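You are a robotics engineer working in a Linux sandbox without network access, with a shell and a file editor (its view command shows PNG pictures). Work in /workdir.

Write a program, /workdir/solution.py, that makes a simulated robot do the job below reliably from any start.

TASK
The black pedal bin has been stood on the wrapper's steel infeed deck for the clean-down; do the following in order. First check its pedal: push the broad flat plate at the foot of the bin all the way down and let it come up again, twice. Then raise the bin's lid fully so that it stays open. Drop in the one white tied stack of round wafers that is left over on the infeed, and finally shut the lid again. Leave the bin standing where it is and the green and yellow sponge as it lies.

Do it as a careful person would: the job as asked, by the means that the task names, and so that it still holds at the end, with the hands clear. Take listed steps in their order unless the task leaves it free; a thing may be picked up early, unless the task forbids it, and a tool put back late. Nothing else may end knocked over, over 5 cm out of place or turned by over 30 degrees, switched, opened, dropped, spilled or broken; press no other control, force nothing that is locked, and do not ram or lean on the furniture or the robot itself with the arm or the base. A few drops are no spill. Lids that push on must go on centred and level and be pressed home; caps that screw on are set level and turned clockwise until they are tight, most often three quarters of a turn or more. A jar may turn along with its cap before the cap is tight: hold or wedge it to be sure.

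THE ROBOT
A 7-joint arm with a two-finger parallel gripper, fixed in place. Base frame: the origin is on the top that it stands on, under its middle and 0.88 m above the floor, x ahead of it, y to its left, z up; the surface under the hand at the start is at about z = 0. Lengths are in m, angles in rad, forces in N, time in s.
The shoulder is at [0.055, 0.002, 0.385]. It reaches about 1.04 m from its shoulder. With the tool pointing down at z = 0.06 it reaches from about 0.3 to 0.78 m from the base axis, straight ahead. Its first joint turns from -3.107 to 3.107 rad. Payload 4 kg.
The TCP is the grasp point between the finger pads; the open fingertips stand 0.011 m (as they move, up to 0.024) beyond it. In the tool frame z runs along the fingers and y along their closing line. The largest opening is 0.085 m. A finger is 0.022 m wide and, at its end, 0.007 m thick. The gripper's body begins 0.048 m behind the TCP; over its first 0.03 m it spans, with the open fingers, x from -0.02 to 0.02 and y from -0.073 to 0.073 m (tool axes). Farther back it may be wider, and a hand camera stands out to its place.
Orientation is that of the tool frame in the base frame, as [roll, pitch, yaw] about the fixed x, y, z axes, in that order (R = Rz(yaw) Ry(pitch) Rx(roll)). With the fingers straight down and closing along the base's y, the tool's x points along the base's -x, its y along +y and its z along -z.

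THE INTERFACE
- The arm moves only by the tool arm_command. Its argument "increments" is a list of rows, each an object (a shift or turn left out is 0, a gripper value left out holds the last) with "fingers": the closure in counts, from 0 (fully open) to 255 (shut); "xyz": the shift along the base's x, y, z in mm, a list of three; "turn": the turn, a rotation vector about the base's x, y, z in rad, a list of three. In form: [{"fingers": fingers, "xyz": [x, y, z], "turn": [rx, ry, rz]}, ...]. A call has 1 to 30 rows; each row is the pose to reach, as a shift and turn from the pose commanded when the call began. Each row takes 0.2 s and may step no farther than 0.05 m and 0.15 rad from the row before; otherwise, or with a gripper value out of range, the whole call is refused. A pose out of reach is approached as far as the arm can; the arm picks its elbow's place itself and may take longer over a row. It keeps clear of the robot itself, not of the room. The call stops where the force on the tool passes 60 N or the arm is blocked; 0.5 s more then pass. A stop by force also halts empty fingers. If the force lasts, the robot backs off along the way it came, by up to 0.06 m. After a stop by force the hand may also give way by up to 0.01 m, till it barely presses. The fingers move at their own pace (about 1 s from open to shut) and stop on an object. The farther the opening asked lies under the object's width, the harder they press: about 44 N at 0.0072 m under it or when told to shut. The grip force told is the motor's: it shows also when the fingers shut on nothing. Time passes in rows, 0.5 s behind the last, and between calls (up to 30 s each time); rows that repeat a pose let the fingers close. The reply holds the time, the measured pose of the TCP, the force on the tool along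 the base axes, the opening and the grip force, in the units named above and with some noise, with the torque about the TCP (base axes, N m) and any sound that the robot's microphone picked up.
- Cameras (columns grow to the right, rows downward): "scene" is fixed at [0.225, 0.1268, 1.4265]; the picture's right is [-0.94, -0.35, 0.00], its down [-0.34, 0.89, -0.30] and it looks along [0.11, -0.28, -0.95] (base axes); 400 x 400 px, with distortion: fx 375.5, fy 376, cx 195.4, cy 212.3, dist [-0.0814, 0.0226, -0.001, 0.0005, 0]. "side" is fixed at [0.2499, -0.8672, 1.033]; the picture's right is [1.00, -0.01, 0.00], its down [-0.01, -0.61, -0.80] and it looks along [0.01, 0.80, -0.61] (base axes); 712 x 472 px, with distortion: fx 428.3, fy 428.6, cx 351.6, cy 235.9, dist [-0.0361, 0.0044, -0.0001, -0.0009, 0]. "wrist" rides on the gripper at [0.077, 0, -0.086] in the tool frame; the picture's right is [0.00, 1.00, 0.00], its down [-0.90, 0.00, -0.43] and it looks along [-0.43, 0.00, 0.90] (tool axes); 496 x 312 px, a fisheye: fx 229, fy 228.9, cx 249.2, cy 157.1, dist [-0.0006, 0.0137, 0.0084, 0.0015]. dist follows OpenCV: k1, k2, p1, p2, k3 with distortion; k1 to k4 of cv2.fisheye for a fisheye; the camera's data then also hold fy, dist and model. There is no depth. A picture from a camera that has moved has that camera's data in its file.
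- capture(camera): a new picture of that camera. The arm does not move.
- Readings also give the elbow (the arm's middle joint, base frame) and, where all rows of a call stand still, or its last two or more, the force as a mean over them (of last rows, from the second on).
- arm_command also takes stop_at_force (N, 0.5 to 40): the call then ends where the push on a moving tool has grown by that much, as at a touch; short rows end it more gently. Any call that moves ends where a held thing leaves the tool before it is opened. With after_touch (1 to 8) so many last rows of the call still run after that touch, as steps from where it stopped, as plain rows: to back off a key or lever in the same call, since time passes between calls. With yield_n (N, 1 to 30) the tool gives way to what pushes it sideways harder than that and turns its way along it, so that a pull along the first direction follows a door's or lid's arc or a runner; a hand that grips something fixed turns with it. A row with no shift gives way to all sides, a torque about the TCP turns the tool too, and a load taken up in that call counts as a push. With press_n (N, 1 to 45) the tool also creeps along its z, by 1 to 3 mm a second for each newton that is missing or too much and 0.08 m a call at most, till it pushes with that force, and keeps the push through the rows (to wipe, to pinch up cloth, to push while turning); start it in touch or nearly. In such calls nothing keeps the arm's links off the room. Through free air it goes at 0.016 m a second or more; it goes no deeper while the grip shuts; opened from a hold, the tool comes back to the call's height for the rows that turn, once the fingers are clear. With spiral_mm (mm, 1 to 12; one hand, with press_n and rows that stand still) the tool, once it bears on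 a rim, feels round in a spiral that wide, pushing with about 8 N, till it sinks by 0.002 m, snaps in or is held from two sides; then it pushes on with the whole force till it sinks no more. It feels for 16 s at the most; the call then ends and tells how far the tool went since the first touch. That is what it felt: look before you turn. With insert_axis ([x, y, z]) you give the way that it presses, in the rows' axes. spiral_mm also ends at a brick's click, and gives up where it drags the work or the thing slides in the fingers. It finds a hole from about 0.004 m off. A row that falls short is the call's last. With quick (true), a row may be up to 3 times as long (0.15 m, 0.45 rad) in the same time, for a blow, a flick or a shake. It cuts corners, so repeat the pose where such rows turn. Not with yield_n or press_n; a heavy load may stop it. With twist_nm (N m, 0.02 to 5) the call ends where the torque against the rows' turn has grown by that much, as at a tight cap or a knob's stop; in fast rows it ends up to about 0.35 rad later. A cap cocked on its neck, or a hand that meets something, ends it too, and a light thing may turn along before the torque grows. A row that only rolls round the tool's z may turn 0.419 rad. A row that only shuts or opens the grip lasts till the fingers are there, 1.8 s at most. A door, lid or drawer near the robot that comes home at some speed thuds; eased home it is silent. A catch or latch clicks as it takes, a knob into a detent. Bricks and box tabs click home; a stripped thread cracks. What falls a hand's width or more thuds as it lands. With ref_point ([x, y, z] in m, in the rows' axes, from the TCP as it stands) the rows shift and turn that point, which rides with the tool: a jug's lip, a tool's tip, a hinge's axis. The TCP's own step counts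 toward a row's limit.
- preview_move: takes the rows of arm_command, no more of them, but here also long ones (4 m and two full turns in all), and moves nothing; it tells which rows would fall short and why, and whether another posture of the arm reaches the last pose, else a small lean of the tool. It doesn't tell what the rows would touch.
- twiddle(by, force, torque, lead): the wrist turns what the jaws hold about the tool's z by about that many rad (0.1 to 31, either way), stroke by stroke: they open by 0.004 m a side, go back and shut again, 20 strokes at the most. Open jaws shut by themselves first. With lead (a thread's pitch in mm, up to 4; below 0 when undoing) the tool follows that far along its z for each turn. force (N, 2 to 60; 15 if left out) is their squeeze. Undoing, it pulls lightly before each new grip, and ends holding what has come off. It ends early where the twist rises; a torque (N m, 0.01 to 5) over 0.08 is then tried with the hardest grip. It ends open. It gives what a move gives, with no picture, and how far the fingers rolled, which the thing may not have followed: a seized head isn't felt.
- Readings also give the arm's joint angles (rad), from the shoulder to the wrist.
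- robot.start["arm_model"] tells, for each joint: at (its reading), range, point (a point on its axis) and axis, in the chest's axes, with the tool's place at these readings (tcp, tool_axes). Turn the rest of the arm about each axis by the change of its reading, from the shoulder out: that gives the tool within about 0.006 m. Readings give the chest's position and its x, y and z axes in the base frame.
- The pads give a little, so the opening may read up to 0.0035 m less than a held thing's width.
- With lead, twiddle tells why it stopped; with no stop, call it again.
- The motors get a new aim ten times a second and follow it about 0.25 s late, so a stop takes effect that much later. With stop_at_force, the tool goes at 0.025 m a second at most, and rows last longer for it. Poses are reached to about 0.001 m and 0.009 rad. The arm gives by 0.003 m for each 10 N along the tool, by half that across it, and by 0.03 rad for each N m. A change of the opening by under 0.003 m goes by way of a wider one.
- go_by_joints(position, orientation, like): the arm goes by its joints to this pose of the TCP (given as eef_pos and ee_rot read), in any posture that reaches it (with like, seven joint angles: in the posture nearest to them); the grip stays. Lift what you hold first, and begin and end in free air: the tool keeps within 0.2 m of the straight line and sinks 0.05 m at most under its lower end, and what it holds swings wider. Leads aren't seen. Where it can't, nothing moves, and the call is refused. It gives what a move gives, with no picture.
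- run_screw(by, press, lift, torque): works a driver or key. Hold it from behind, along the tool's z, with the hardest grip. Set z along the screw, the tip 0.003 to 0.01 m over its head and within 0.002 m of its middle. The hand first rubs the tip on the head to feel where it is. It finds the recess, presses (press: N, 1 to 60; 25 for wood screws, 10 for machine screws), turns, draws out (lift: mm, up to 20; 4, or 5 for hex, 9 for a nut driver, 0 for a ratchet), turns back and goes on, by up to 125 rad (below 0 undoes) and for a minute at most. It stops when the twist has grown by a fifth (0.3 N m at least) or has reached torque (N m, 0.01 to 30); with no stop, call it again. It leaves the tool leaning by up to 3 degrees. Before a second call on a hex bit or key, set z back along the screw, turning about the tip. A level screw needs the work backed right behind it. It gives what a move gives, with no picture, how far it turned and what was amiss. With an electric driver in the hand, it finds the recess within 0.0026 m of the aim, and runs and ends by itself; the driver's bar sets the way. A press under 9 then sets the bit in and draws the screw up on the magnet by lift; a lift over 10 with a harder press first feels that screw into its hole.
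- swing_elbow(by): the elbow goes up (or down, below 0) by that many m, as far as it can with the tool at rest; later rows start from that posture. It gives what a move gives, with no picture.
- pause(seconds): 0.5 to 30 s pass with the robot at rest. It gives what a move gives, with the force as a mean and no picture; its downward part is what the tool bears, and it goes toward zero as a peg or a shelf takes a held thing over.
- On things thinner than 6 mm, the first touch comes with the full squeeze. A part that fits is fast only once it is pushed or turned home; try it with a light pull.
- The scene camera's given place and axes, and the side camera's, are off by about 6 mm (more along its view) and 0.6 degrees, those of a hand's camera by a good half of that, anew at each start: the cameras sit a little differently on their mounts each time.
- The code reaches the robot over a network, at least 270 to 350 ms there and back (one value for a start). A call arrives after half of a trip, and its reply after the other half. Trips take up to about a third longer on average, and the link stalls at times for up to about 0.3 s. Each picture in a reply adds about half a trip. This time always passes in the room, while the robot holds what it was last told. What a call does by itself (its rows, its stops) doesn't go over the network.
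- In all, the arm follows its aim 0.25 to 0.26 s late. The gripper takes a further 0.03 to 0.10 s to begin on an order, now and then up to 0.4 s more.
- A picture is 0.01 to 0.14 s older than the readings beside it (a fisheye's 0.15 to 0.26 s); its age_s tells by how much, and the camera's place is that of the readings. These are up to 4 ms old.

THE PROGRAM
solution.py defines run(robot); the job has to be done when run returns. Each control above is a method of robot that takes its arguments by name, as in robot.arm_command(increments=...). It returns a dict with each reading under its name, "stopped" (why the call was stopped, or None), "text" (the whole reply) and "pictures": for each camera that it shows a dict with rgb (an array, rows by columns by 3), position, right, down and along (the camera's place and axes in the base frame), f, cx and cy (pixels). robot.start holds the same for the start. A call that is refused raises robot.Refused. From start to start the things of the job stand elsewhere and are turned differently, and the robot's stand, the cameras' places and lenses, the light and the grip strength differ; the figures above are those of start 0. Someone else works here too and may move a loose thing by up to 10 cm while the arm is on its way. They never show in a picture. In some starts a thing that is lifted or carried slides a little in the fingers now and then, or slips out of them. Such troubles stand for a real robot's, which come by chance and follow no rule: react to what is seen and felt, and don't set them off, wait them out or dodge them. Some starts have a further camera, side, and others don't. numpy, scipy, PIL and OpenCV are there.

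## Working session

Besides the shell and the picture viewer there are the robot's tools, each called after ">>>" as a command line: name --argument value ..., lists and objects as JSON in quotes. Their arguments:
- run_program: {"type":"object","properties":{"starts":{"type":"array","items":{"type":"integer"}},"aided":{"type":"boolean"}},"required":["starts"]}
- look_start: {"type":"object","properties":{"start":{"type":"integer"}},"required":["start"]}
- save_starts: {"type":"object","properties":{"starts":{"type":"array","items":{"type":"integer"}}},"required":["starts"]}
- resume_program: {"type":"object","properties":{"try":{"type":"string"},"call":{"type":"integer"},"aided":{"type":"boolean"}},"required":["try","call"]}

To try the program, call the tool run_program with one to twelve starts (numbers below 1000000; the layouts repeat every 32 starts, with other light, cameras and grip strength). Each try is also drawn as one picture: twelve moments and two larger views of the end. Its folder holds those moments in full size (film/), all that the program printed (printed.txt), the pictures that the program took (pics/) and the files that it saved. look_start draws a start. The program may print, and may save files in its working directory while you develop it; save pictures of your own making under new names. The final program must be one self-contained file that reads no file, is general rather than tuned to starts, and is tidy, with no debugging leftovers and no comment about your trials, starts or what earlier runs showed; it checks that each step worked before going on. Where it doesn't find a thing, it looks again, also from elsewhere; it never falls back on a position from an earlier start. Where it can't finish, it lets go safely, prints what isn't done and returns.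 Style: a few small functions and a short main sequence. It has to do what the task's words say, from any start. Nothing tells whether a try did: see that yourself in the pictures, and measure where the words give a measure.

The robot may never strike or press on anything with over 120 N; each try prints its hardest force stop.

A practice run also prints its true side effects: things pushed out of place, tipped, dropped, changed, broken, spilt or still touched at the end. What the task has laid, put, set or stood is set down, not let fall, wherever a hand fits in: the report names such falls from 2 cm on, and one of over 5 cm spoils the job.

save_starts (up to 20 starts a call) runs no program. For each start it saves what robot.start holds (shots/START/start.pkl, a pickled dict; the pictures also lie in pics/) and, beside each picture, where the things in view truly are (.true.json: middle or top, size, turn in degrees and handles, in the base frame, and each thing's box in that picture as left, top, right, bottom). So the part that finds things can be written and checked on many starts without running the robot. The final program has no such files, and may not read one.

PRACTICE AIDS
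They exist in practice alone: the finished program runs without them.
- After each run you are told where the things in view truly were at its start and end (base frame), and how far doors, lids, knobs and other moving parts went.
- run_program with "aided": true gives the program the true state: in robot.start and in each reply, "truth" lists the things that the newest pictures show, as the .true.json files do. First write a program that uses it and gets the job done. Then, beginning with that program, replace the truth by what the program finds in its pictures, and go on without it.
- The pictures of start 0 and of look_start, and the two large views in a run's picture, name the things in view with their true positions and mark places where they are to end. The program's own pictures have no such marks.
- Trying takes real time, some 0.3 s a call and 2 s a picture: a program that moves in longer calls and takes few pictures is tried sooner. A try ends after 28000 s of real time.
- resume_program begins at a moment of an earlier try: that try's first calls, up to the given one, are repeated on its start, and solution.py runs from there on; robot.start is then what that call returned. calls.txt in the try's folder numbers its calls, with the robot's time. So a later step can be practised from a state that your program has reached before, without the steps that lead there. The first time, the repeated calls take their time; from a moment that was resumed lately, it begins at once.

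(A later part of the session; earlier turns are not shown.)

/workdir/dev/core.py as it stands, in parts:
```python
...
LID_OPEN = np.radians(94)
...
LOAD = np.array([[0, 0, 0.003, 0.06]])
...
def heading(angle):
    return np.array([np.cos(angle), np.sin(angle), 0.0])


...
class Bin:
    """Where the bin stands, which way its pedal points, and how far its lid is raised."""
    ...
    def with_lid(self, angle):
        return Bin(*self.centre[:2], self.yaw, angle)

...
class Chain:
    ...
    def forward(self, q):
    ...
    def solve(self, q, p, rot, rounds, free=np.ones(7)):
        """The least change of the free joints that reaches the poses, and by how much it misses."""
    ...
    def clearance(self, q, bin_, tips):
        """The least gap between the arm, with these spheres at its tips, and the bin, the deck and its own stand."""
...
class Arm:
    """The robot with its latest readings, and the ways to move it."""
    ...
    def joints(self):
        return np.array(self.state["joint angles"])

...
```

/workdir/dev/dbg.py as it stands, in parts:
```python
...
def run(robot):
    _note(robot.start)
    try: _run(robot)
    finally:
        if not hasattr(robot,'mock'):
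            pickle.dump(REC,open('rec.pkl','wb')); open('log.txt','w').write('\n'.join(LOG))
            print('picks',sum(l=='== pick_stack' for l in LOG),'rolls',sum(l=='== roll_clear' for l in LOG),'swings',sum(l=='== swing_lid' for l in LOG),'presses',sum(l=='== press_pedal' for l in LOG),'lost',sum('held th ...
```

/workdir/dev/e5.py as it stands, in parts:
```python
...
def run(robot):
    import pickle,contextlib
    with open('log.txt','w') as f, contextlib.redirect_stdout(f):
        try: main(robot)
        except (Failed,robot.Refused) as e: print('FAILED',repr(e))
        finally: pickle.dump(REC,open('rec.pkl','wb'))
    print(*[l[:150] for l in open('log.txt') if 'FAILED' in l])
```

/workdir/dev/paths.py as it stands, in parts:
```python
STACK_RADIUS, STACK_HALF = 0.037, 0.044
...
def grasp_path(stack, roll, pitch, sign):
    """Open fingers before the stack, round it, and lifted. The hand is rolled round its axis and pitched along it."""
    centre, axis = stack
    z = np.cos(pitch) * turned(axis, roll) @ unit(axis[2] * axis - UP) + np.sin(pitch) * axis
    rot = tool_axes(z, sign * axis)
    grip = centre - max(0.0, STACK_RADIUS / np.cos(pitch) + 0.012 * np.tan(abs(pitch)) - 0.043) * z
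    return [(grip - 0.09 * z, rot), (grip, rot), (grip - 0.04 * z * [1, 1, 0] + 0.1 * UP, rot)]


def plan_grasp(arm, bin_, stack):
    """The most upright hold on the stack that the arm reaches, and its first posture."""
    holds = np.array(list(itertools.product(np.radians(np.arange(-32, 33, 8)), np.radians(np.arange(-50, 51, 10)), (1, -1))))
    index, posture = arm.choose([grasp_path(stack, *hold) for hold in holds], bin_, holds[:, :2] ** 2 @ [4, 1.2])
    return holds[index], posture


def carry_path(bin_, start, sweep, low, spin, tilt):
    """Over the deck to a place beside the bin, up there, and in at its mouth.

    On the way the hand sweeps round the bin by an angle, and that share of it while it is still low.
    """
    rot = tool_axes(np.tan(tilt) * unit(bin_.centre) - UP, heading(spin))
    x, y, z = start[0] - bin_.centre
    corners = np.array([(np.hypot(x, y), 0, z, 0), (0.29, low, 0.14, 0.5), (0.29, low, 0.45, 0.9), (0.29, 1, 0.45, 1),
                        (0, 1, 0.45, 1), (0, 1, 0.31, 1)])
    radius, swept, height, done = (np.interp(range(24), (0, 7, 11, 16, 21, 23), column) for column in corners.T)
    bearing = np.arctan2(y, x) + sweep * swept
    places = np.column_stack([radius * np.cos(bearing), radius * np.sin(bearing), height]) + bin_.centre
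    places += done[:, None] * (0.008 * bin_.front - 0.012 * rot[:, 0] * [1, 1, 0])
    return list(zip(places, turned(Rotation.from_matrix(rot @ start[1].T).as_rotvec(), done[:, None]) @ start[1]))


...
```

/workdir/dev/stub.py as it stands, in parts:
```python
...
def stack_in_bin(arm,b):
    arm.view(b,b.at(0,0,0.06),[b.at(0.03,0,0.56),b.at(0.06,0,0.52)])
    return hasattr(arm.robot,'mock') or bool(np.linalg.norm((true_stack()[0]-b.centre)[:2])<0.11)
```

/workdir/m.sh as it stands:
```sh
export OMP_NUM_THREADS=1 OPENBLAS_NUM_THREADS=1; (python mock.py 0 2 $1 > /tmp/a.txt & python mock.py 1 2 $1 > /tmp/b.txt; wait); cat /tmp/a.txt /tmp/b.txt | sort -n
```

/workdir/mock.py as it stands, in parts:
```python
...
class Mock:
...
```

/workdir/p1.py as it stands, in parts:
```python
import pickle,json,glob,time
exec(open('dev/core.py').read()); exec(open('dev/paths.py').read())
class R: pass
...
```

```bash
cd /workdir && cat > p5.py <<'E'
from mock import *
import mock
r=Mock(18,np.random.default_rng(118)); print([t for t in r.th if 'stack' in t['name']])
arm=Arm(r); b=Bin(0.39,0.339,np.radians(-155),LID_OPEN)
for d in (0.85,0.9,0.94,0.97,1.0,1.03):
    o=[]
    for yaw in (0,22,45,67,90):
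        try: h,q=plan_grasp(arm,b,(np.array([d,0,0.037]),heading(np.radians(yaw)))); o.append(np.degrees(h[:2]).round().tolist())
        except Failed: o.append(None)
    print(d,o)
for i in (0,20):
    r=Mock(i); LOG.clear(); _pc=mock.plan_carry; keep=[]
    def pc(arm,b,s):
        w=_pc(arm,b,s); q=arm.joints[None]
        for p,R in w:
            q=arm.chain.solve(q,p[None],R[None],5)[0]; tcp,tool,pts,_=arm.chain.forward(q)
            keep.append((p.round(2).tolist(),arm.chain.clearance(q,b,LOAD).round(3)[0],arm.chain.clearance(q,b.with_lid(-1.5),LOAD).round(3)[0]))
        return w
    mock.plan_carry=pc; run(r); mock.plan_carry=_pc
    print(i,[k for k in keep if k[1]<0.025])
E
python p5.py
```

```text
[{'name': 'long tied wafer stack', 'centre': [0.9838876941509627, 0.0921966978743503, 0.037], 'size': [0.088, 0.074, 0.074], 'yaw': -80.08047755850878, 'tilt': 0, 'foot_top_z': [0.0, 0.074], 'box': [278, 328, 312, 357]}]
0.85 [[0.0, 20.0], [0.0, 20.0], [-8.0, 20.0], [-16.0, 10.0], [-16.0, 0.0]]
0.9 [[0.0, 30.0], [0.0, 30.0], [-8.0, 30.0], [-24.0, 10.0], [-24.0, 0.0]]
0.94 [[0.0, 40.0], [-16.0, 30.0], [-16.0, 40.0], [-32.0, 20.0], [-32.0, 0.0]]
0.97 [[0.0, 40.0], [-8.0, 40.0], [-16.0, 50.0], None, None]
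1.0 [[0.0, 50.0], [-8.0, 50.0], [-24.0, 50.0], None, None]
1.03 [[0.0, 50.0], [-16.0, 50.0], None, None, None]
0 [([0.51, -0.01, 0.14], np.float64(0.004), np.float64(0.057)), ([0.51, -0.01, 0.22], np.float64(0.02), np.float64(0.064)), ([0.51, -0.01, 0.37], np.float64(0.02), np.float64(0.096)), ([0.51, -0.01, 0.45], np.float64(0.02), np.float64(0.132)), ([0.42, 0.04, 0.45], np.float64(0.014), np.float64(0.073))]
20 [([0.63, -0.0, 0.14], np.float64(0.024), np.float64(0.056)), ([0.62, -0.02, 0.14], np.float64(0.015), np.float64(0.057)), ([0.61, -0.04, 0.14], np.float64(0.003), np.float64(0.057)), ([0.61, -0.04, 0.22], np.float64(0.017), np.float64(0.064)), ([0.55, -0.0, 0.45], np.float64(0.021), np.float64(0.131)), ([0.4, 0.02, 0.45], np.float64(0.009), np.float64(0.069))]
```

```bash
cd /workdir && python - <<'E'
s=open('dev/paths.py').read()
a=s.index("    corners = np.array([(np.hypot(x, y)"); b=s.index("    places = np.column_stack")
s=s[:a]+'''    corners = np.array([(1, 0, 0, z, 0), (0, 1, low, 0.14, 0.5), (0, 1, low, 0.45, 0.9), (0, 1, 1, 0.45, 1),
                        (0, 0, 1, 0.45, 1), (0, 0, 1, 0.31, 1)])
    far, beside, swept, height, done = (np.interp(range(24), (0, 7, 11, 16, 21, 23), column) for column in corners.T)
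    bearing = np.arctan2(y, x) + sweep * swept
    radius = far * np.hypot(x, y) + beside * (0.28 + 0.07 * np.cos(bearing - bin_.yaw).clip(max=0) ** 2)
'''+s[b:]
s=s.replace("grip = centre - max(0.0, STACK_RADIUS / np.cos(pitch) + 0.012 * np.tan(abs(pitch)) - 0.043) * z","grip = centre - max(0.0, STACK_RADIUS / np.cos(pitch) + 0.012 * np.tan(abs(pitch)) - 0.043, 0.028 * abs(roll) - 0.012) * z")
s=s.replace("np.arange(-32, 33, 8)","np.arange(-40, 41, 8)")
open('dev/paths.py','w').write(s)
E
sh m.sh | awk '{print $1,$2,$5,$(NF-5),$(NF-4),$(NF-3),$(NF-1),$NF}' | tr '\n' ';'; cat dev/core.py dev/paths.py dev/stub.py dev/steps.py dev/dbg.py > solution.py
```

```text
0 7 [] 50. 0. 320. (0.52, 0.033)'];1 6 [] [50. 57. 0. (0.28, 0.033)'];2 5 [] [-25. 57. 40. (0.48, 0.027)'];3 7 [] [-25. 57. 80. (0.43, 0.029)'];4 7 [] 25. 57. 120. (0.36, 0.034)'];5 6 [] [-25. 57. 320. (0.32, 0.034)'];6 8 [] [25. 57. 80. (0.47, 0.034)'];7 6 [] [50. 57. 40. (0.31, 0.033)'];8 6 [] [25. 57. 0. (0.43, 0.021)'];9 8 [] [-25. 57. 0. (0.53, 0.033)'];10 7 [] 50. 57. 120. (0.25, 0.017)'];11 8 [] 25. 57. 320. (0.48, 0.033)'];12 7 [] [75. 0. 40. (0.34, 0.033)'];13 8 [] [75. 0. 80. (0.41, 0.033)'];14 7 [] [-50. 57. 320. (0.27, 0.029)'];15 7 [] [50. 0. 40. (0.49, 0.033)'];16 8 [] [-25. 57. 0. (0.23, 0.034)'];17 7 [] [50. 57. 40. (0.24, 0.033)'];18 9 [] [-25. 57. 0. (0.43, 0.034)'];19 8 [] 50. 57. 280. (0.2, 0.033)'];20 7 [] 75. 0. 240. (0.29, 0.03)'];21 8 [] [-50. 57. 320. (0.46, 0.034)'];22 7 [] 75. 0. 200. (0.47, 0.034)'];23 7 [] [-50. 57. 320. (0.34, 0.033)'];24 6 [] [75. 0. 40. (0.22, 0.033)'];25 5 [] [50. 0. 40. (0.53, 0.032)'];26 5 [] 75. 0. 280. (0.35, 0.033)'];27 7 [] 50. 57. 280. (0.25, 0.033)'];28 6 [] [25. 57. 80. (0.38, 0.034)'];29 6 [] [-50. 57. 280. (0.17, 0.034)'];30 8 [] 0. 0. 0. (0.45, 0.028)'];31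 6 [] [75. 0. 0. (0.44, 0.028)'];
```

>>> run_program --starts '[10,14,5,15,16,17,19,20,21,22,23,24]' --aided true

```text
start 10: the program ran to its end; ended at 223 s after 95 calls; force stops 0; side effects: none; picture: runs/009_start10/film.png
truly, at the start (base frame, m): pedal middle [0.656, -0.147, 0.039], turned to -0.0 degrees (shut 0.0, open 6.0); pedal bin lid middle [0.649, 0.002, 0.363], turned to -0.0 degrees (shut 0.0, open 94.0); long tied wafer stack middle [0.495, 0.576, 0.037], turned 151.0 degrees; pedal bin middle [0.649, 0.003, 0.173], turned 3.0 degrees
truly, at the end (base frame, m): pedal middle [0.656, -0.147, 0.039], turned to -0.0 degrees (shut 0.0, open 6.0); pedal bin lid middle [0.649, 0.002, 0.363], turned to -0.0 degrees (shut 0.0, open 94.0); pedal bin middle [0.649, 0.003, 0.173], turned 3.0 degrees
truly, parts that move: pedal turns from 0 (shut) to 6 (open) degrees: -0 at the start, -0 to 6.4 on the way, -0 at the end; pedal bin lid turns from 0 (shut) to 94 (open) degrees: -0 at the start, -0 to 94 on the way, -0 at the end; chain pusher slides from -104 (shut) to 4 (open) mm: -0 at the start, -0 to -0 on the way, -0 at the end; sliding guide rail slides from 0 (shut) to 30 (open) mm: 0 at the start, 0 to 0 on the way, 0 at the end; crumb drawer slides from 0 (shut) to 380 (open) mm: 0 at the start, 0 to 0 on the way, 0 at the end

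start 14: the program ran to its end; ended at 226 s after 96 calls; force stops 0; side effects: none; picture: runs/009_start14/film.png
truly, at the start (base frame, m): pedal middle [0.549, -0.186, 0.039], turned to -0.0 degrees (shut 0.0, open 6.0); pedal bin lid middle [0.499, -0.326, 0.363], turned to -0.0 degrees (shut 0.0, open 94.0); long tied wafer stack middle [0.151, -0.812, 0.037], turned 45.0 degrees; pedal bin middle [0.499, -0.327, 0.173], turned 160.0 degrees
truly, at the end (base frame, m): pedal middle [0.549, -0.186, 0.039], turned to -0.0 degrees (shut 0.0, open 6.0); pedal bin lid middle [0.499, -0.326, 0.363], turned to -0.0 degrees (shut 0.0, open 94.0); pedal bin middle [0.499, -0.327, 0.173], turned 160.0 degrees
truly, parts that move: pedal turns from 0 (shut) to 6 (open) degrees: -0 at the start, -0 to 6.4 on the way, -0 at the end; pedal bin lid turns from 0 (shut) to 94 (open) degrees: -0 at the start, -0 to 94 on the way, -0 at the end; chain pusher slides from -104 (shut) to 4 (open) mm: -0 at the start, -0 to -0 on the way, -0 at the end; sliding guide rail slides from 0 (shut) to 30 (open) mm: 0 at the start, 0 to 0 on the way, 0 at the end; chain carrier slides from -793 (shut) to 1320 (open) mm: 0 at the start, 0 to 0 on the way, 0 at the end; chain carrier slides from -675 (shut) to 1438 (open) mm: 0 at the start, 0 to 0 on the way, 0 at the end; chain carrier slides from -1008 (shut) to 1104 (open) mm: 0 at the start, 0 to 0 on the way, 0 at the end; chain carrier slides from -578 (shut) to 1534 (open) mm: 0 at the start, 0 to 0 on the way, 0 at the end

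start 5: the program ran to its end; ended at 247 s after 99 calls; force stops 0; side effects: none; picture: runs/009_start5/film.png
truly, at the start (base frame, m): pedal middle [0.277, 0.423, 0.039], turned to -0.0 degrees (shut 0.0, open 6.0); pedal bin lid middle [0.424, 0.45, 0.363], turned to -0.0 degrees (shut 0.0, open 94.0); long tied wafer stack middle [0.799, 0.168, 0.037], turned 107.0 degrees; pedal bin middle [0.425, 0.45, 0.173], turned -80.0 degrees
truly, at the end (base frame, m): pedal middle [0.278, 0.423, 0.039], turned to -0.0 degrees (shut 0.0, open 6.0); pedal bin lid middle [0.424, 0.45, 0.363], turned to -0.0 degrees (shut 0.0, open 94.0); pedal bin middle [0.425, 0.45, 0.173], turned -80.0 degrees
truly, parts that move: pedal turns from 0 (shut) to 6 (open) degrees: -0 at the start, -0 to 6.4 on the way, -0 at the end; pedal bin lid turns from 0 (shut) to 94 (open) degrees: -0 at the start, -0 to 94 on the way, -0 at the end; sliding guide rail slides from 0 (shut) to 30 (open) mm: 0 at the start, 0 to 0 on the way, 0 at the end; chain pusher slides from -104 (shut) to 4 (open) mm: -0 at the start, -0 to -0 on the way, -0 at the end; chain carrier slides from -1008 (shut) to 1104 (open) mm: 0 at the start, 0 to 0 on the way, 0 at the end; chain carrier slides from -1104 (shut) to 1008 (open) mm: 0 at the start, 0 to 0 on the way, 0 at the end

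start 15: the program ran to its end; ended at 228 s after 93 calls; force stops 0; side effects: none; picture: runs/009_start15/film.png
truly, at the start (base frame, m): pedal middle [0.548, -0.017, 0.039], turned to -0.0 degrees (shut 0.0, open 6.0); pedal bin lid middle [0.541, 0.132, 0.363], turned to -0.0 degrees (shut 0.0, open 94.0); long tied wafer stack middle [0.225, 0.607, 0.037], turned 45.0 degrees; pedal bin middle [0.541, 0.133, 0.173], turned 3.0 degrees
truly, at the end (base frame, m): pedal middle [0.549, -0.017, 0.039], turned to -0.0 degrees (shut 0.0, open 6.0); pedal bin lid middle [0.541, 0.132, 0.363], turned to -0.0 degrees (shut 0.0, open 94.0); pedal bin middle [0.541, 0.133, 0.173], turned 3.0 degrees
truly, parts that move: pedal turns from 0 (shut) to 6 (open) degrees: -0 at the start, -0 to 6.4 on the way, -0 at the end; pedal bin lid turns from 0 (shut) to 94 (open) degrees: -0 at the start, -0 to 94 on the way, -0 at the end; sliding guide rail slides from 0 (shut) to 30 (open) mm: 0 at the start, 0 to 0 on the way, 0 at the end; chain pusher slides from -104 (shut) to 4 (open) mm: -0 at the start, -0 to -0 on the way, -0 at the end

start 16: the program ran to its end; ended at 245 s after 103 calls; force stops 0; side effects: none; picture: runs/009_start16/film.png
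truly, at the start (base frame, m): pedal middle [0.343, 0.39, 0.039], turned to -0.0 degrees (shut 0.0, open 6.0); pedal bin lid middle [0.483, 0.44, 0.363], turned to -0.0 degrees (shut 0.0, open 94.0); long tied wafer stack middle [0.88, 0.171, 0.037], turned 39.0 degrees; pedal bin middle [0.484, 0.441, 0.173], turned -70.0 degrees
truly, at the end (base frame, m): pedal middle [0.343, 0.39, 0.039], turned to -0.0 degrees (shut 0.0, open 6.0); pedal bin lid middle [0.483, 0.44, 0.363], turned to -0.0 degrees (shut 0.0, open 94.0); pedal bin middle [0.484, 0.441, 0.173], turned -70.0 degrees
truly, parts that move: pedal turns from 0 (shut) to 6 (open) degrees: -0 at the start, -0 to 6.4 on the way, -0 at the end; pedal bin lid turns from 0 (shut) to 94 (open) degrees: -0 at the start, -0 to 94 on the way, -0 at the end; chain pusher slides from -104 (shut) to 4 (open) mm: -0 at the start, -0 to -0 on the way, -0 at the end; chain carrier slides from -1223 (shut) to 890 (open) mm: 0 at the start, 0 to 0 on the way, 0 at the end; chain carrier slides from -1320 (shut) to 793 (open) mm: 0 at the start, 0 to 0 on the way, 0 at the end; chain carrier slides from -1104 (shut) to 1008 (open) mm: 0 at the start, 0 to 0 on the way, 0 at the end; sliding guide rail slides from 0 (shut) to 30 (open) mm: 0 at the start, 0 to 0 on the way, 0 at the end; chain carrier slides from -1008 (shut) to 1104 (open) mm: 0 at the start, 0 to 0 on the way, 0 at the end

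start 17: the program ran to its end; ended at 221 s after 93 calls; force stops 0; side effects: none; picture: runs/009_start17/film.png
truly, at the start (base frame, m): pedal middle [0.681, -0.072, 0.039], turned to -0.0 degrees (shut 0.0, open 6.0); pedal bin lid middle [0.664, 0.076, 0.363], turned to -0.0 degrees (shut 0.0, open 94.0); long tied wafer stack middle [0.395, 0.542, 0.037], turned -123.0 degrees; pedal bin middle [0.664, 0.077, 0.173], turned 6.0 degrees
truly, at the end (base frame, m): pedal middle [0.681, -0.072, 0.039], turned to -0.0 degrees (shut 0.0, open 6.0); pedal bin lid middle [0.664, 0.076, 0.363], turned to -0.0 degrees (shut 0.0, open 94.0); pedal bin middle [0.664, 0.077, 0.173], turned 6.0 degrees
truly, parts that move: pedal turns from 0 (shut) to 6 (open) degrees: -0 at the start, -0 to 6.4 on the way, -0 at the end; pedal bin lid turns from 0 (shut) to 94 (open) degrees: -0 at the start, -0 to 94 on the way, -0 at the end; sliding guide rail slides from 0 (shut) to 30 (open) mm: 0 at the start, 0 to 0 on the way, 0 at the end; chain pusher slides from -104 (shut) to 4 (open) mm: -0 at the start, -0 to -0 on the way, -0 at the end; chain carrier slides from -675 (shut) to 1438 (open) mm: 0 at the start, 0 to 0 on the way, 0 at the end; chain carrier slides from -793 (shut) to 1320 (open) mm: 0 at the start, 0 to 0 on the way, 0 at the end; chain carrier slides from -578 (shut) to 1534 (open) mm: 0 at the start, 0 to 0 on the way, 0 at the end; chain carrier slides from -890 (shut) to 1223 (open) mm: 0 at the start, 0 to 0 on the way, 0 at the end

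start 19: the program ran to its end; ended at 220 s after 96 calls; force stops 0; side effects: none; picture: runs/009_start19/film.png
truly, at the start (base frame, m): pedal middle [0.551, 0.013, 0.039], turned to -0.0 degrees (shut 0.0, open 6.0); pedal bin lid middle [0.545, 0.162, 0.363], turned to -0.0 degrees (shut 0.0, open 94.0); long tied wafer stack middle [0.275, 0.565, 0.037], turned 81.0 degrees; pedal bin middle [0.545, 0.163, 0.173], turned 2.0 degrees
truly, at the end (base frame, m): pedal middle [0.551, 0.013, 0.039], turned to -0.0 degrees (shut 0.0, open 6.0); pedal bin lid middle [0.545, 0.162, 0.363], turned to -0.0 degrees (shut 0.0, open 94.0); pedal bin middle [0.545, 0.163, 0.173], turned 2.0 degrees
truly, parts that move: pedal turns from 0 (shut) to 6 (open) degrees: -0 at the start, -0 to 6.4 on the way, -0 at the end; pedal bin lid turns from 0 (shut) to 94 (open) degrees: -0 at the start, -0 to 94 on the way, -0 at the end; sliding guide rail slides from 0 (shut) to 30 (open) mm: 0 at the start, 0 to 0 on the way, 0 at the end; chain pusher slides from -104 (shut) to 4 (open) mm: -0 at the start, -0 to -0 on the way, -0 at the end; chain carrier slides from -793 (shut) to 1320 (open) mm: 0 at the start, 0 to 0 on the way, 0 at the end; chain carrier slides from -1008 (shut) to 1104 (open) mm: 0 at the start, 0 to 0 on the way, 0 at the end; chain carrier slides from -578 (shut) to 1534 (open) mm: 0 at the start, 0 to 0 on the way, 0 at the end; chain carrier slides from -675 (shut) to 1438 (open) mm: 0 at the start, 0 to 0 on the way, 0 at the end

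start 20: the program ran to its end; ended at 242 s after 99 calls; force stops 0; side effects: none; picture: runs/009_start20/film.png
truly, at the start (base frame, m): pedal middle [0.348, -0.389, 0.039], turned to -0.0 degrees (shut 0.0, open 6.0); pedal bin lid middle [0.432, -0.269, 0.364], turned to -0.0 degrees (shut 0.0, open 94.0); long tied wafer stack middle [0.695, 0.081, 0.037], turned 72.0 degrees; pedal bin middle [0.433, -0.267, 0.173], turned -35.0 degrees
truly, at the end (base frame, m): pedal middle [0.348, -0.389, 0.039], turned to -0.0 degrees (shut 0.0, open 6.0); pedal bin lid middle [0.432, -0.269, 0.364], turned to -0.0 degrees (shut 0.0, open 94.0); pedal bin middle [0.433, -0.267, 0.173], turned -35.0 degrees
truly, parts that move: pedal turns from 0 (shut) to 6 (open) degrees: -0 at the start, -0 to 6.4 on the way, -0 at the end; pedal bin lid turns from 0 (shut) to 94 (open) degrees: -0 at the start, -0 to 94 on the way, -0 at the end; sliding guide rail slides from 0 (shut) to 30 (open) mm: -0 at the start, -0 to -0 on the way, -0 at the end; chain pusher slides from -104 (shut) to 4 (open) mm: -0 at the start, -0 to -0 on the way, -0 at the end; chain carrier slides from -1008 (shut) to 1104 (open) mm: 0 at the start, 0 to 0 on the way, 0 at the end; chain carrier slides from -793 (shut) to 1320 (open) mm: 0 at the start, 0 to 0 on the way, 0 at the end; chain carrier slides from -675 (shut) to 1438 (open) mm: 0 at the start, 0 to 0 on the way, 0 at the end; chain carrier slides from -578 (shut) to 1534 (open) mm: 0 at the start, 0 to 0 on the way, 0 at the end

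start 21: the program ran to its end; ended at 289 s after 119 calls; force stops 0; side effects: none; picture: runs/009_start21/film.png
truly, at the start (base frame, m): pedal middle [0.291, 0.356, 0.039], turned to -0.0 degrees (shut 0.0, open 6.0); pedal bin lid middle [0.44, 0.352, 0.363], turned to -0.0 degrees (shut 0.0, open 94.0); long tied wafer stack middle [0.862, 0.151, 0.037], turned 165.0 degrees; pedal bin middle [0.441, 0.352, 0.173], turned -91.0 degrees
truly, at the end (base frame, m): pedal middle [0.291, 0.356, 0.039], turned to -0.0 degrees (shut 0.0, open 6.0); pedal bin lid middle [0.44, 0.352, 0.363], turned to -0.0 degrees (shut 0.0, open 94.0); pedal bin middle [0.441, 0.352, 0.173], turned -91.0 degrees
truly, parts that move: pedal turns from 0 (shut) to 6 (open) degrees: -0 at the start, -0 to 6.4 on the way, -0 at the end; pedal bin lid turns from 0 (shut) to 94 (open) degrees: -0 at the start, -0 to 94 on the way, -0 at the end; sliding guide rail slides from 0 (shut) to 30 (open) mm: 0 at the start, 0 to 0 on the way, 0 at the end; chain pusher slides from -104 (shut) to 4 (open) mm: -0 at the start, -0 to -0 on the way, -0 at the end; chain carrier slides from -890 (shut) to 1223 (open) mm: 0 at the start, 0 to 0 on the way, 0 at the end; chain carrier slides from -1008 (shut) to 1104 (open) mm: 0 at the start, 0 to 0 on the way, 0 at the end; chain carrier slides from -793 (shut) to 1320 (open) mm: 0 at the start, 0 to 0 on the way, 0 at the end; chain carrier slides from -1104 (shut) to 1008 (open) mm: 0 at the start, 0 to 0 on the way, 0 at the end

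start 22: the program ran to its end; ended at 157 s after 65 calls; force stops 0; side effects: none; picture: runs/009_start22/film.png
truly, at the start (base frame, m): pedal middle [0.499, -0.545, 0.039], turned to -0.0 degrees (shut 0.0, open 6.0); pedal bin lid middle [0.55, -0.405, 0.363], turned to -0.0 degrees (shut 0.0, open 94.0); long tied wafer stack middle [0.707, 0.156, 0.037], turned -80.0 degrees; pedal bin middle [0.551, -0.404, 0.173], turned -20.0 degrees
truly, at the end (base frame, m): pedal middle [0.5, -0.545, 0.039], turned to -0.0 degrees (shut 0.0, open 6.0); pedal bin lid middle [0.551, -0.405, 0.363], turned to -0.0 degrees (shut 0.0, open 94.0); long tied wafer stack middle [0.707, 0.156, 0.037], turned -80.0 degrees; pedal bin middle [0.551, -0.404, 0.173], turned -20.0 degrees
truly, parts that move: pedal turns from 0 (shut) to 6 (open) degrees: -0 at the start, -0 to 6.5 on the way, -0 at the end; pedal bin lid turns from 0 (shut) to 94 (open) degrees: -0 at the start, -0 to 68.2 on the way, -0 at the end; sliding guide rail slides from 0 (shut) to 30 (open) mm: 0 at the start, 0 to 0 on the way, 0 at the end
Not done: check the pedal twice, raise the lid, drop in the stack, shut the lid (the pedal did not go all the way down)

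start 23: the program ran to its end; ended at 232 s after 94 calls; force stops 0; side effects: none; picture: runs/009_start23/film.png
truly, at the start (base frame, m): pedal middle [0.515, -0.227, 0.039], turned to -0.0 degrees (shut 0.0, open 6.0); pedal bin lid middle [0.477, -0.371, 0.363], turned to -0.0 degrees (shut 0.0, open 94.0); long tied wafer stack middle [0.153, -0.801, 0.037], turned 18.0 degrees; pedal bin middle [0.477, -0.372, 0.173], turned 165.0 degrees
truly, at the end (base frame, m): pedal middle [0.515, -0.227, 0.039], turned to -0.0 degrees (shut 0.0, open 6.0); pedal bin lid middle [0.477, -0.371, 0.363], turned to -0.0 degrees (shut 0.0, open 94.0); pedal bin middle [0.477, -0.372, 0.173], turned 165.0 degrees
truly, parts that move: pedal turns from 0 (shut) to 6 (open) degrees: -0 at the start, -0 to 6.4 on the way, -0 at the end; pedal bin lid turns from 0 (shut) to 94 (open) degrees: -0 at the start, -0 to 94 on the way, -0 at the end; sliding guide rail slides from 0 (shut) to 30 (open) mm: 0 at the start, 0 to 0 on the way, 0 at the end; chain pusher slides from -104 (shut) to 4 (open) mm: -0 at the start, -0 to -0 on the way, -0 at the end; chain carrier slides from -890 (shut) to 1223 (open) mm: 0 at the start, 0 to 0 on the way, 0 at the end; chain carrier slides from -1008 (shut) to 1104 (open) mm: 0 at the start, 0 to 0 on the way, 0 at the end; chain carrier slides from -793 (shut) to 1320 (open) mm: 0 at the start, 0 to 0 on the way, 0 at the end; chain carrier slides from -1104 (shut) to 1008 (open) mm: 0 at the start, 0 to 0 on the way, 0 at the end

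start 24: the program ran to its end; ended at 228 s after 97 calls; force stops 0; side effects: none; picture: runs/009_start24/film.png
truly, at the start (base frame, m): pedal middle [0.641, -0.065, 0.039], turned to -0.0 degrees (shut 0.0, open 6.0); pedal bin lid middle [0.595, 0.077, 0.363], turned to -0.0 degrees (shut 0.0, open 94.0); long tied wafer stack middle [0.477, 0.564, 0.037], turned 106.0 degrees; pedal bin middle [0.595, 0.078, 0.173], turned 18.0 degrees
truly, at the end (base frame, m): pedal middle [0.641, -0.065, 0.039], turned to -0.0 degrees (shut 0.0, open 6.0); pedal bin lid middle [0.595, 0.077, 0.363], turned to -0.0 degrees (shut 0.0, open 94.0); pedal bin middle [0.595, 0.078, 0.173], turned 18.0 degrees
truly, parts that move: pedal turns from 0 (shut) to 6 (open) degrees: -0 at the start, -0 to 6.4 on the way, -0 at the end; pedal bin lid turns from 0 (shut) to 94 (open) degrees: -0 at the start, -0 to 94 on the way, -0 at the end; sliding guide rail slides from 0 (shut) to 30 (open) mm: 0 at the start, 0 to 0 on the way, 0 at the end; chain pusher slides from -104 (shut) to 4 (open) mm: -0 at the start, -0 to -0 on the way, -0 at the end; chain carrier slides from -793 (shut) to 1320 (open) mm: 0 at the start, 0 to 0 on the way, 0 at the end; chain carrier slides from -890 (shut) to 1223 (open) mm: 0 at the start, 0 to 0 on the way, 0 at the end; chain carrier slides from -1008 (shut) to 1104 (open) mm: 0 at the start, 0 to 0 on the way, 0 at the end; chain carrier slides from -578 (shut) to 1534 (open) mm: 0 at the start, 0 to 0 on the way, 0 at the end
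```

```bash
cd /workdir && ls runs/009_start22 && sed -i "s/hasattr(robot,'mock')/('Mock' in globals())/" dev/dbg.py && sed -i "s/hasattr(arm.robot,'mock')/('Mock' in globals())/" dev/stub.py && cat dev/core.py dev/paths.py dev/stub.py dev/steps.py dev/dbg.py > solution.py
```

```text
calls.txt
film
film.png
pics
printed.txt
solution.py
```

>>> run_program --starts '[22,21,25,26,27,28,29,30,31]' --aided true

```text
start 22: the program ran to its end; ended at 161 s after 65 calls; force stops 0; side effects: none; picture: runs/010_start22/film.png
truly, at the start (base frame, m): pedal middle [0.499, -0.545, 0.039], turned to -0.0 degrees (shut 0.0, open 6.0); pedal bin lid middle [0.55, -0.405, 0.363], turned to -0.0 degrees (shut 0.0, open 94.0); long tied wafer stack middle [0.707, 0.156, 0.037], turned -80.0 degrees; pedal bin middle [0.551, -0.404, 0.173], turned -20.0 degrees
truly, at the end (base frame, m): pedal middle [0.5, -0.545, 0.039], turned to -0.0 degrees (shut 0.0, open 6.0); pedal bin lid middle [0.551, -0.405, 0.363], turned to -0.0 degrees (shut 0.0, open 94.0); long tied wafer stack middle [0.707, 0.156, 0.037], turned -80.0 degrees; pedal bin middle [0.551, -0.404, 0.173], turned -20.0 degrees
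truly, parts that move: pedal turns from 0 (shut) to 6 (open) degrees: -0 at the start, -0 to 6.5 on the way, -0 at the end; pedal bin lid turns from 0 (shut) to 94 (open) degrees: -0 at the start, -0 to 68.2 on the way, -0 at the end; sliding guide rail slides from 0 (shut) to 30 (open) mm: 0 at the start, 0 to 0 on the way, 0 at the end
Not done: check the pedal twice, raise the lid, drop in the stack, shut the lid (the pedal did not go all the way down)
picks 0 rolls 0 swings 0 presses 3 lost 0 thuds 2 refused 0

start 21: the program ran to its end; ended at 249 s after 100 calls; force stops 0; side effects: none; picture: runs/010_start21/film.png
truly, at the start (base frame, m): pedal middle [0.291, 0.356, 0.039], turned to -0.0 degrees (shut 0.0, open 6.0); pedal bin lid middle [0.44, 0.352, 0.363], turned to -0.0 degrees (shut 0.0, open 94.0); long tied wafer stack middle [0.862, 0.151, 0.037], turned 165.0 degrees; pedal bin middle [0.441, 0.352, 0.173], turned -91.0 degrees
truly, at the end (base frame, m): pedal middle [0.291, 0.356, 0.039], turned to -0.0 degrees (shut 0.0, open 6.0); pedal bin lid middle [0.44, 0.352, 0.363], turned to -0.0 degrees (shut 0.0, open 94.0); pedal bin middle [0.441, 0.352, 0.173], turned -91.0 degrees
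truly, parts that move: pedal turns from 0 (shut) to 6 (open) degrees: -0 at the start, -0 to 6.4 on the way, -0 at the end; pedal bin lid turns from 0 (shut) to 94 (open) degrees: -0 at the start, -0 to 94 on the way, -0 at the end; sliding guide rail slides from 0 (shut) to 30 (open) mm: 0 at the start, 0 to 0 on the way, 0 at the end; chain pusher slides from -104 (shut) to 4 (open) mm: -0 at the start, -0 to -0 on the way, -0 at the end; chain carrier slides from -890 (shut) to 1223 (open) mm: 0 at the start, 0 to 0 on the way, 0 at the end; chain carrier slides from -1008 (shut) to 1104 (open) mm: 0 at the start, 0 to 0 on the way, 0 at the end; chain carrier slides from -793 (shut) to 1320 (open) mm: 0 at the start, 0 to 0 on the way, 0 at the end; chain carrier slides from -1104 (shut) to 1008 (open) mm: 0 at the start, 0 to 0 on the way, 0 at the end
picks 1 rolls 0 swings 2 presses 2 lost 0 thuds 3 refused 0

start 25: the program ran to its end; ended at 219 s after 93 calls; force stops 0; side effects: none; picture: runs/010_start25/film.png
truly, at the start (base frame, m): pedal middle [0.544, -0.096, 0.039], turned to -0.0 degrees (shut 0.0, open 6.0); pedal bin lid middle [0.534, 0.053, 0.363], turned to -0.0 degrees (shut 0.0, open 94.0); long tied wafer stack middle [0.331, 0.549, 0.037], turned -24.0 degrees; pedal bin middle [0.534, 0.054, 0.173], turned 4.0 degrees
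truly, at the end (base frame, m): pedal middle [0.544, -0.096, 0.039], turned to -0.0 degrees (shut 0.0, open 6.0); pedal bin lid middle [0.534, 0.053, 0.363], turned to -0.0 degrees (shut 0.0, open 94.0); pedal bin middle [0.534, 0.054, 0.173], turned 4.0 degrees
truly, parts that move: pedal turns from 0 (shut) to 6 (open) degrees: -0 at the start, -0 to 6.4 on the way, -0 at the end; pedal bin lid turns from 0 (shut) to 94 (open) degrees: -0 at the start, -0 to 94 on the way, -0 at the end; sliding guide rail slides from 0 (shut) to 30 (open) mm: 0 at the start, 0 to 0 on the way, 0 at the end; chain pusher slides from -104 (shut) to 4 (open) mm: -0 at the start, -0 to -0 on the way, -0 at the end
picks 1 rolls 0 swings 2 presses 2 lost 0 thuds 3 refused 0

start 26: the program ran to its end; ended at 215 s after 93 calls; force stops 0; side effects: none; picture: runs/010_start26/film.png
truly, at the start (base frame, m): pedal middle [0.647, -0.03, 0.039], turned to -0.0 degrees (shut 0.0, open 6.0); pedal bin lid middle [0.59, 0.108, 0.363], turned to -0.0 degrees (shut 0.0, open 94.0); long tied wafer stack middle [0.311, 0.577, 0.037], turned -19.0 degrees; pedal bin middle [0.59, 0.109, 0.173], turned 22.0 degrees
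truly, at the end (base frame, m): pedal middle [0.647, -0.03, 0.039], turned to -0.0 degrees (shut 0.0, open 6.0); pedal bin lid middle [0.59, 0.108, 0.363], turned to -0.0 degrees (shut 0.0, open 94.0); pedal bin middle [0.59, 0.109, 0.173], turned 22.0 degrees
truly, parts that move: pedal turns from 0 (shut) to 6 (open) degrees: -0 at the start, -0 to 6.4 on the way, -0 at the end; pedal bin lid turns from 0 (shut) to 94 (open) degrees: -0 at the start, -0 to 94 on the way, -0 at the end; sliding guide rail slides from 0 (shut) to 30 (open) mm: 0 at the start, 0 to 0 on the way, 0 at the end; chain pusher slides from -104 (shut) to 4 (open) mm: -0 at the start, -0 to -0 on the way, -0 at the end; chain carrier slides from -675 (shut) to 1438 (open) mm: 0 at the start, 0 to 0 on the way, 0 at the end; chain carrier slides from -578 (shut) to 1534 (open) mm: 0 at the start, 0 to 0 on the way, 0 at the end; chain carrier slides from -793 (shut) to 1320 (open) mm: 0 at the start, 0 to 0 on the way, 0 at the end; chain carrier slides from -460 (shut) to 1653 (open) mm: 0 at the start, 0 to 0 on the way, 0 at the end
picks 1 rolls 0 swings 2 presses 2 lost 0 thuds 3 refused 0

start 27: the program ran to its end; ended at 232 s after 98 calls; force stops 0; side effects: none; picture: runs/010_start27/film.png
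truly, at the start (base frame, m): pedal middle [0.515, 0.022, 0.039], turned to -0.0 degrees (shut 0.0, open 6.0); pedal bin lid middle [0.544, 0.165, 0.364], turned to -0.0 degrees (shut 0.0, open 94.0); long tied wafer stack middle [0.311, 0.628, 0.037], turned -86.0 degrees; pedal bin middle [0.544, 0.168, 0.173], turned -11.0 degrees
truly, at the end (base frame, m): pedal middle [0.515, 0.022, 0.039], turned to -0.0 degrees (shut 0.0, open 6.0); pedal bin lid middle [0.544, 0.165, 0.364], turned to -0.0 degrees (shut 0.0, open 94.0); pedal bin middle [0.544, 0.168, 0.173], turned -11.0 degrees
truly, parts that move: pedal turns from 0 (shut) to 6 (open) degrees: -0 at the start, -0 to 6.4 on the way, -0 at the end; pedal bin lid turns from 0 (shut) to 94 (open) degrees: -0 at the start, -0 to 94 on the way, -0 at the end; sliding guide rail slides from 0 (shut) to 30 (open) mm: -0 at the start, -0 to -0 on the way, 0 at the end; chain carrier slides from -793 (shut) to 1320 (open) mm: 0 at the start, 0 to 0 on the way, 0 at the end; chain carrier slides from -1008 (shut) to 1104 (open) mm: 0 at the start, 0 to 0 on the way, 0 at the end; chain pusher slides from -104 (shut) to 4 (open) mm: -0 at the start, -0 to -0 on the way, -0 at the end; chain carrier slides from -675 (shut) to 1438 (open) mm: 0 at the start, 0 to 0 on the way, 0 at the end; chain carrier slides from -578 (shut) to 1534 (open) mm: 0 at the start, 0 to 0 on the way, 0 at the end
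picks 1 rolls 0 swings 2 presses 2 lost 0 thuds 2 refused 0

start 28: the program ran to its end; ended at 243 s after 99 calls; force stops 0; side effects: none; picture: runs/010_start28/film.png
truly, at the start (base frame, m): pedal middle [0.527, 0.014, 0.039], turned to -0.0 degrees (shut 0.0, open 6.0); pedal bin lid middle [0.601, 0.143, 0.363], turned to -0.0 degrees (shut 0.0, open 94.0); long tied wafer stack middle [0.406, 0.592, 0.037], turned -49.0 degrees; pedal bin middle [0.602, 0.144, 0.173], turned -30.0 degrees
truly, at the end (base frame, m): pedal middle [0.527, 0.014, 0.039], turned to -0.0 degrees (shut 0.0, open 6.0); pedal bin lid middle [0.602, 0.143, 0.363], turned to -0.0 degrees (shut 0.0, open 94.0); pedal bin middle [0.602, 0.144, 0.173], turned -30.0 degrees
truly, parts that move: pedal turns from 0 (shut) to 6 (open) degrees: -0 at the start, -0 to 6.4 on the way, -0 at the end; pedal bin lid turns from 0 (shut) to 94 (open) degrees: -0 at the start, -0 to 94 on the way, -0 at the end; sliding guide rail slides from 0 (shut) to 30 (open) mm: 0 at the start, 0 to 0 on the way, 0 at the end; chain pusher slides from -104 (shut) to 4 (open) mm: -0 at the start, -0 to -0 on the way, -0 at the end; chain carrier slides from -1008 (shut) to 1104 (open) mm: 0 at the start, 0 to 0 on the way, 0 at the end; chain carrier slides from -793 (shut) to 1320 (open) mm: 0 at the start, 0 to 0 on the way, 0 at the end; chain carrier slides from -675 (shut) to 1438 (open) mm: 0 at the start, 0 to 0 on the way, 0 at the end; chain carrier slides from -578 (shut) to 1534 (open) mm: 0 at the start, 0 to 0 on the way, 0 at the end
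picks 1 rolls 0 swings 2 presses 2 lost 0 thuds 3 refused 0

start 29: the program ran to its end; ended at 233 s after 96 calls; force stops 0; side effects: none; picture: runs/010_start29/film.png
truly, at the start (base frame, m): pedal middle [0.38, 0.15, 0.039], turned to -0.0 degrees (shut 0.0, open 6.0); pedal bin lid middle [0.486, 0.046, 0.363], turned to -0.0 degrees (shut 0.0, open 94.0); long tied wafer stack middle [0.619, -0.492, 0.037], turned 83.0 degrees; pedal bin middle [0.487, 0.045, 0.173], turned -135.0 degrees
truly, at the end (base frame, m): pedal middle [0.38, 0.15, 0.039], turned to -0.0 degrees (shut 0.0, open 6.0); pedal bin lid middle [0.486, 0.046, 0.363], turned to -0.0 degrees (shut 0.0, open 94.0); pedal bin middle [0.487, 0.045, 0.173], turned -135.0 degrees
truly, parts that move: pedal turns from 0 (shut) to 6 (open) degrees: -0 at the start, -0 to 6.4 on the way, -0 at the end; pedal bin lid turns from 0 (shut) to 94 (open) degrees: -0 at the start, -0 to 94 on the way, -0 at the end; sliding guide rail slides from 0 (shut) to 30 (open) mm: 0 at the start, 0 to 0 on the way, 0 at the end; chain pusher slides from -104 (shut) to 4 (open) mm: -0 at the start, -0 to -0 on the way, -0 at the end
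picks 1 rolls 0 swings 2 presses 2 lost 0 thuds 3 refused 0

start 30: the program ran to its end; ended at 256 s after 103 calls; force stops 0; side effects: none; picture: runs/010_start30/film.png
truly, at the start (base frame, m): pedal middle [0.552, -0.03, 0.039], turned to -0.0 degrees (shut 0.0, open 6.0); pedal bin lid middle [0.671, 0.059, 0.363], turned to -0.0 degrees (shut 0.0, open 94.0); long tied wafer stack middle [0.55, 0.578, 0.037], turned -15.0 degrees; pedal bin middle [0.672, 0.06, 0.173], turned -53.0 degrees
truly, at the end (base frame, m): pedal middle [0.552, -0.03, 0.039], turned to -0.0 degrees (shut 0.0, open 6.0); pedal bin lid middle [0.671, 0.059, 0.363], turned to -0.0 degrees (shut 0.0, open 94.0); pedal bin middle [0.672, 0.06, 0.173], turned -53.0 degrees
truly, parts that move: pedal turns from 0 (shut) to 6 (open) degrees: -0 at the start, -0 to 6.4 on the way, -0 at the end; pedal bin lid turns from 0 (shut) to 94 (open) degrees: -0 at the start, -0 to 94 on the way, -0 at the end; sliding guide rail slides from 0 (shut) to 30 (open) mm: 0 at the start, 0 to 0 on the way, 0 at the end; chain pusher slides from -104 (shut) to 4 (open) mm: -0 at the start, -0 to -0 on the way, -0 at the end; chain carrier slides from -1008 (shut) to 1104 (open) mm: 0 at the start, 0 to 0 on the way, 0 at the end; chain carrier slides from -793 (shut) to 1320 (open) mm: 0 at the start, 0 to 0 on the way, 0 at the end; chain carrier slides from -890 (shut) to 1223 (open) mm: 0 at the start, 0 to 0 on the way, 0 at the end; chain carrier slides from -1223 (shut) to 890 (open) mm: 0 at the start, 0 to 0 on the way, 0 at the end
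picks 1 rolls 0 swings 2 presses 2 lost 0 thuds 3 refused 0

start 31: the program ran to its end; ended at 224 s after 93 calls; force stops 0; side effects: none; picture: runs/010_start31/film.png
truly, at the start (base frame, m): pedal middle [0.314, -0.434, 0.039], turned to -0.0 degrees (shut 0.0, open 6.0); pedal bin lid middle [0.389, -0.306, 0.363], turned to -0.0 degrees (shut 0.0, open 94.0); long tied wafer stack middle [0.712, 0.139, 0.037], turned -137.0 degrees; pedal bin middle [0.39, -0.305, 0.173], turned -30.0 degrees
truly, at the end (base frame, m): pedal middle [0.314, -0.434, 0.039], turned to -0.0 degrees (shut 0.0, open 6.0); pedal bin lid middle [0.389, -0.306, 0.363], turned to -0.0 degrees (shut 0.0, open 94.0); pedal bin middle [0.39, -0.305, 0.173], turned -30.0 degrees
truly, parts that move: pedal turns from 0 (shut) to 6 (open) degrees: -0 at the start, -0 to 6.4 on the way, -0 at the end; pedal bin lid turns from 0 (shut) to 94 (open) degrees: -0 at the start, -0 to 94 on the way, -0 at the end; sliding guide rail slides from 0 (shut) to 30 (open) mm: 0 at the start, 0 to 0 on the way, 0 at the end; chain pusher slides from -104 (shut) to 4 (open) mm: -0 at the start, -0 to -0 on the way, -0 at the end; chain carrier slides from -1008 (shut) to 1104 (open) mm: 0 at the start, 0 to 0 on the way, 0 at the end
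picks 1 rolls 0 swings 2 presses 2 lost 0 thuds 2 refused 0
```

```bash
cd /workdir && grep -n -m2 -A12 "== press" runs/010_start22/log.txt | cut -c1-190 | head -14; grep -B6 -m1 "== press" runs/010_start22/log.txt | cut -c1-200; grep -h thud runs/010_start25/log.txt | cut -c1-80; grep -A8 -m1 "== press" runs/010_start25/log.txt | cut -c1-60,110-200
```

```text
20:== press_pedal
21-arm_co t 27.8 p [0.4856, -0.5571, 0.0834] F [-0.1, 0.0, 0.7]  gap 0.0002 17.3 q [-1.16, 1.28, -0.01, 0.83, -0.62, 1.09, -0.38]    
22-arm_co t 32.5 p [0.4858, -0.5597, 0.0379] F [-2.7, 6.2, 16.9]  gap 0.0002 16.6 q [-1.17, 1.36, -0.02, 0.79, -0.64, 1.05, -0.34]   click 
23-arm_co t 35.3 p [0.482, -0.5568, 0.0468] F [-0.8, 2.2, 4.5]  gap 0.0002 17.0 q [-1.16, 1.33, -0.02, 0.82, -0.63, 1.05, -0.35]    
24-arm_co t 42.1 p [0.4823, -0.5572, 0.0616] F [-4.1, 2.1, 9.0]  gap 0.0002 16.6 q [-1.16, 1.31, -0.01, 0.83, -0.62, 1.07, -0.36]    
25-arm_co t 48.6 p [0.4845, -0.5586, 0.0686] F [-3.7, 0.5, 6.3]  gap 0.0002 16.8 q [-1.16, 1.31, -0.01, 0.81, -0.62, 1.09, -0.38]    
26-arm_co t 49.8 p [0.4863, -0.5558, 0.0778] F [-0.8, -0.1, 0.6]  gap 0.0002 17.1 q [-1.16, 1.29, -0.01, 0.83, -0.63, 1.09, -0.37]    
27-=> press_pedal False
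28-arm_co t 52.0 p [0.4764, -0.5825, 0.1604] F [0.4, 0.0, 0.2]  gap 0.0002 17.0 q [-1.18, 1.23, 0.02, 0.68, -0.6, 1.28, -0.47]    
29-arm_co t 54.1 p [0.4763, -0.5826, 0.1606] F [-0.4, 0.0, -0.1]  gap 0.0847 0.0 q [-1.18, 1.23, 0.02, 0.68, -0.6, 1.28, -0.47]    
30-== look_at_bin
31-  choose (0.37, 0.049, [-1.03, 0.77, 0.0, 0.62, -0.36, 1.58, -0.08], [-1.03, 0.77, 0.0, 0.62, -0.36, 1.58, -0.08])
32-go_by_ t 57.1 p [0.3354, -0.7129, 0.3015] F [-0.4, -1.0, 0.4]  gap 0.0847 0.1 q [-1.32, 1.09, 0.04, 0.46, -0.36, 1.36, -0.23] dq 0.02   
--
=> find_bin (array([ 0.551, -0.404]), array([-110.1,   -0. ]))
  choose (0.44, 0.02, [-1.18, 1.22, -0.0, 0.69, -0.58, 1.27, -0.47], [-1.17, 1.36, -0.03, 0.8, -0.61, 1.05, -0.35])
arm_co t 15.7 p [0.4772, -0.5114, 0.453] F [-0.5, 0.2, 0.6]  gap 0.0002 17.3 q [-1.14, 0.83, 0.02, 0.61, -0.59, 1.63, 0.48]    
go_by_ t 18.3 p [0.3814, -0.5621, 0.5044] F [-0.6, -0.3, -0.9]  gap 0.0002 17.1 q [-1.25, 0.72, 0.13, 0.63, -0.61, 1.64, 0.08] dq 0.01   
go_by_ t 20.6 p [0.2801, -0.6931, 0.4191] F [-0.6, 0.0, 0.3]  gap 0.0002 16.7 q [-1.42, 0.92, 0.11, 0.5, -0.55, 1.49, -0.06] dq 0.01   
go_by_ t 23.6 p [0.4755, -0.5832, 0.1608] F [0.0, -0.4, -0.2]  gap 0.0002 16.5 q [-1.18, 1.23, 0.02, 0.68, -0.6, 1.28, -0.47] dq 0.02   
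== press_pedal
arm_co t 40.3 p [0.5459, -0.1172, 0.0701] F [2.5, 0.3, 7.6]  gap 0.0 17.6 q [-0.
arm_co t 55.5 p [0.5453, -0.1166, 0.0701] F [-0.9, -1.9, 8.9]  gap 0.0 18.1 q [-
arm_co t 161.1 p [0.5252, 0.038, 0.3096] F [-0.6, -0.7, 0.4]  gap 0.085 0.1 q [0
== press_pedal
arm_co t 27.8 p [0.5453, -0.1161, 0.083] F [-0.9, -0.5, 0.4], 1.04, -0.68]    
arm_co t 32.6 p [0.5461, -0.1162, 0.0408] F [-0.4, -0.1, 2.9, 1.0, -0.64]  stopped in row 19: the force on the tool chan click 
arm_co t 35.2 p [0.5459, -0.1174, 0.0615] F [0.9, 1.2, 9.2]  1.02, -0.66]    
arm_co t 40.3 p [0.5459, -0.1172, 0.0701] F [2.5, 0.3, 7.6] 1.02, -0.67]   thud 
arm_co t 41.3 p [0.5421, -0.1161, 0.0777] F [-0.9, 0.7, 0.0], 1.03, -0.67]    
=> press_pedal True
== press_pedal
arm_co t 42.5 p [0.5454, -0.1168, 0.0832] F [0.1, -0.4, 0.2] 1.04, -0.68]    
```

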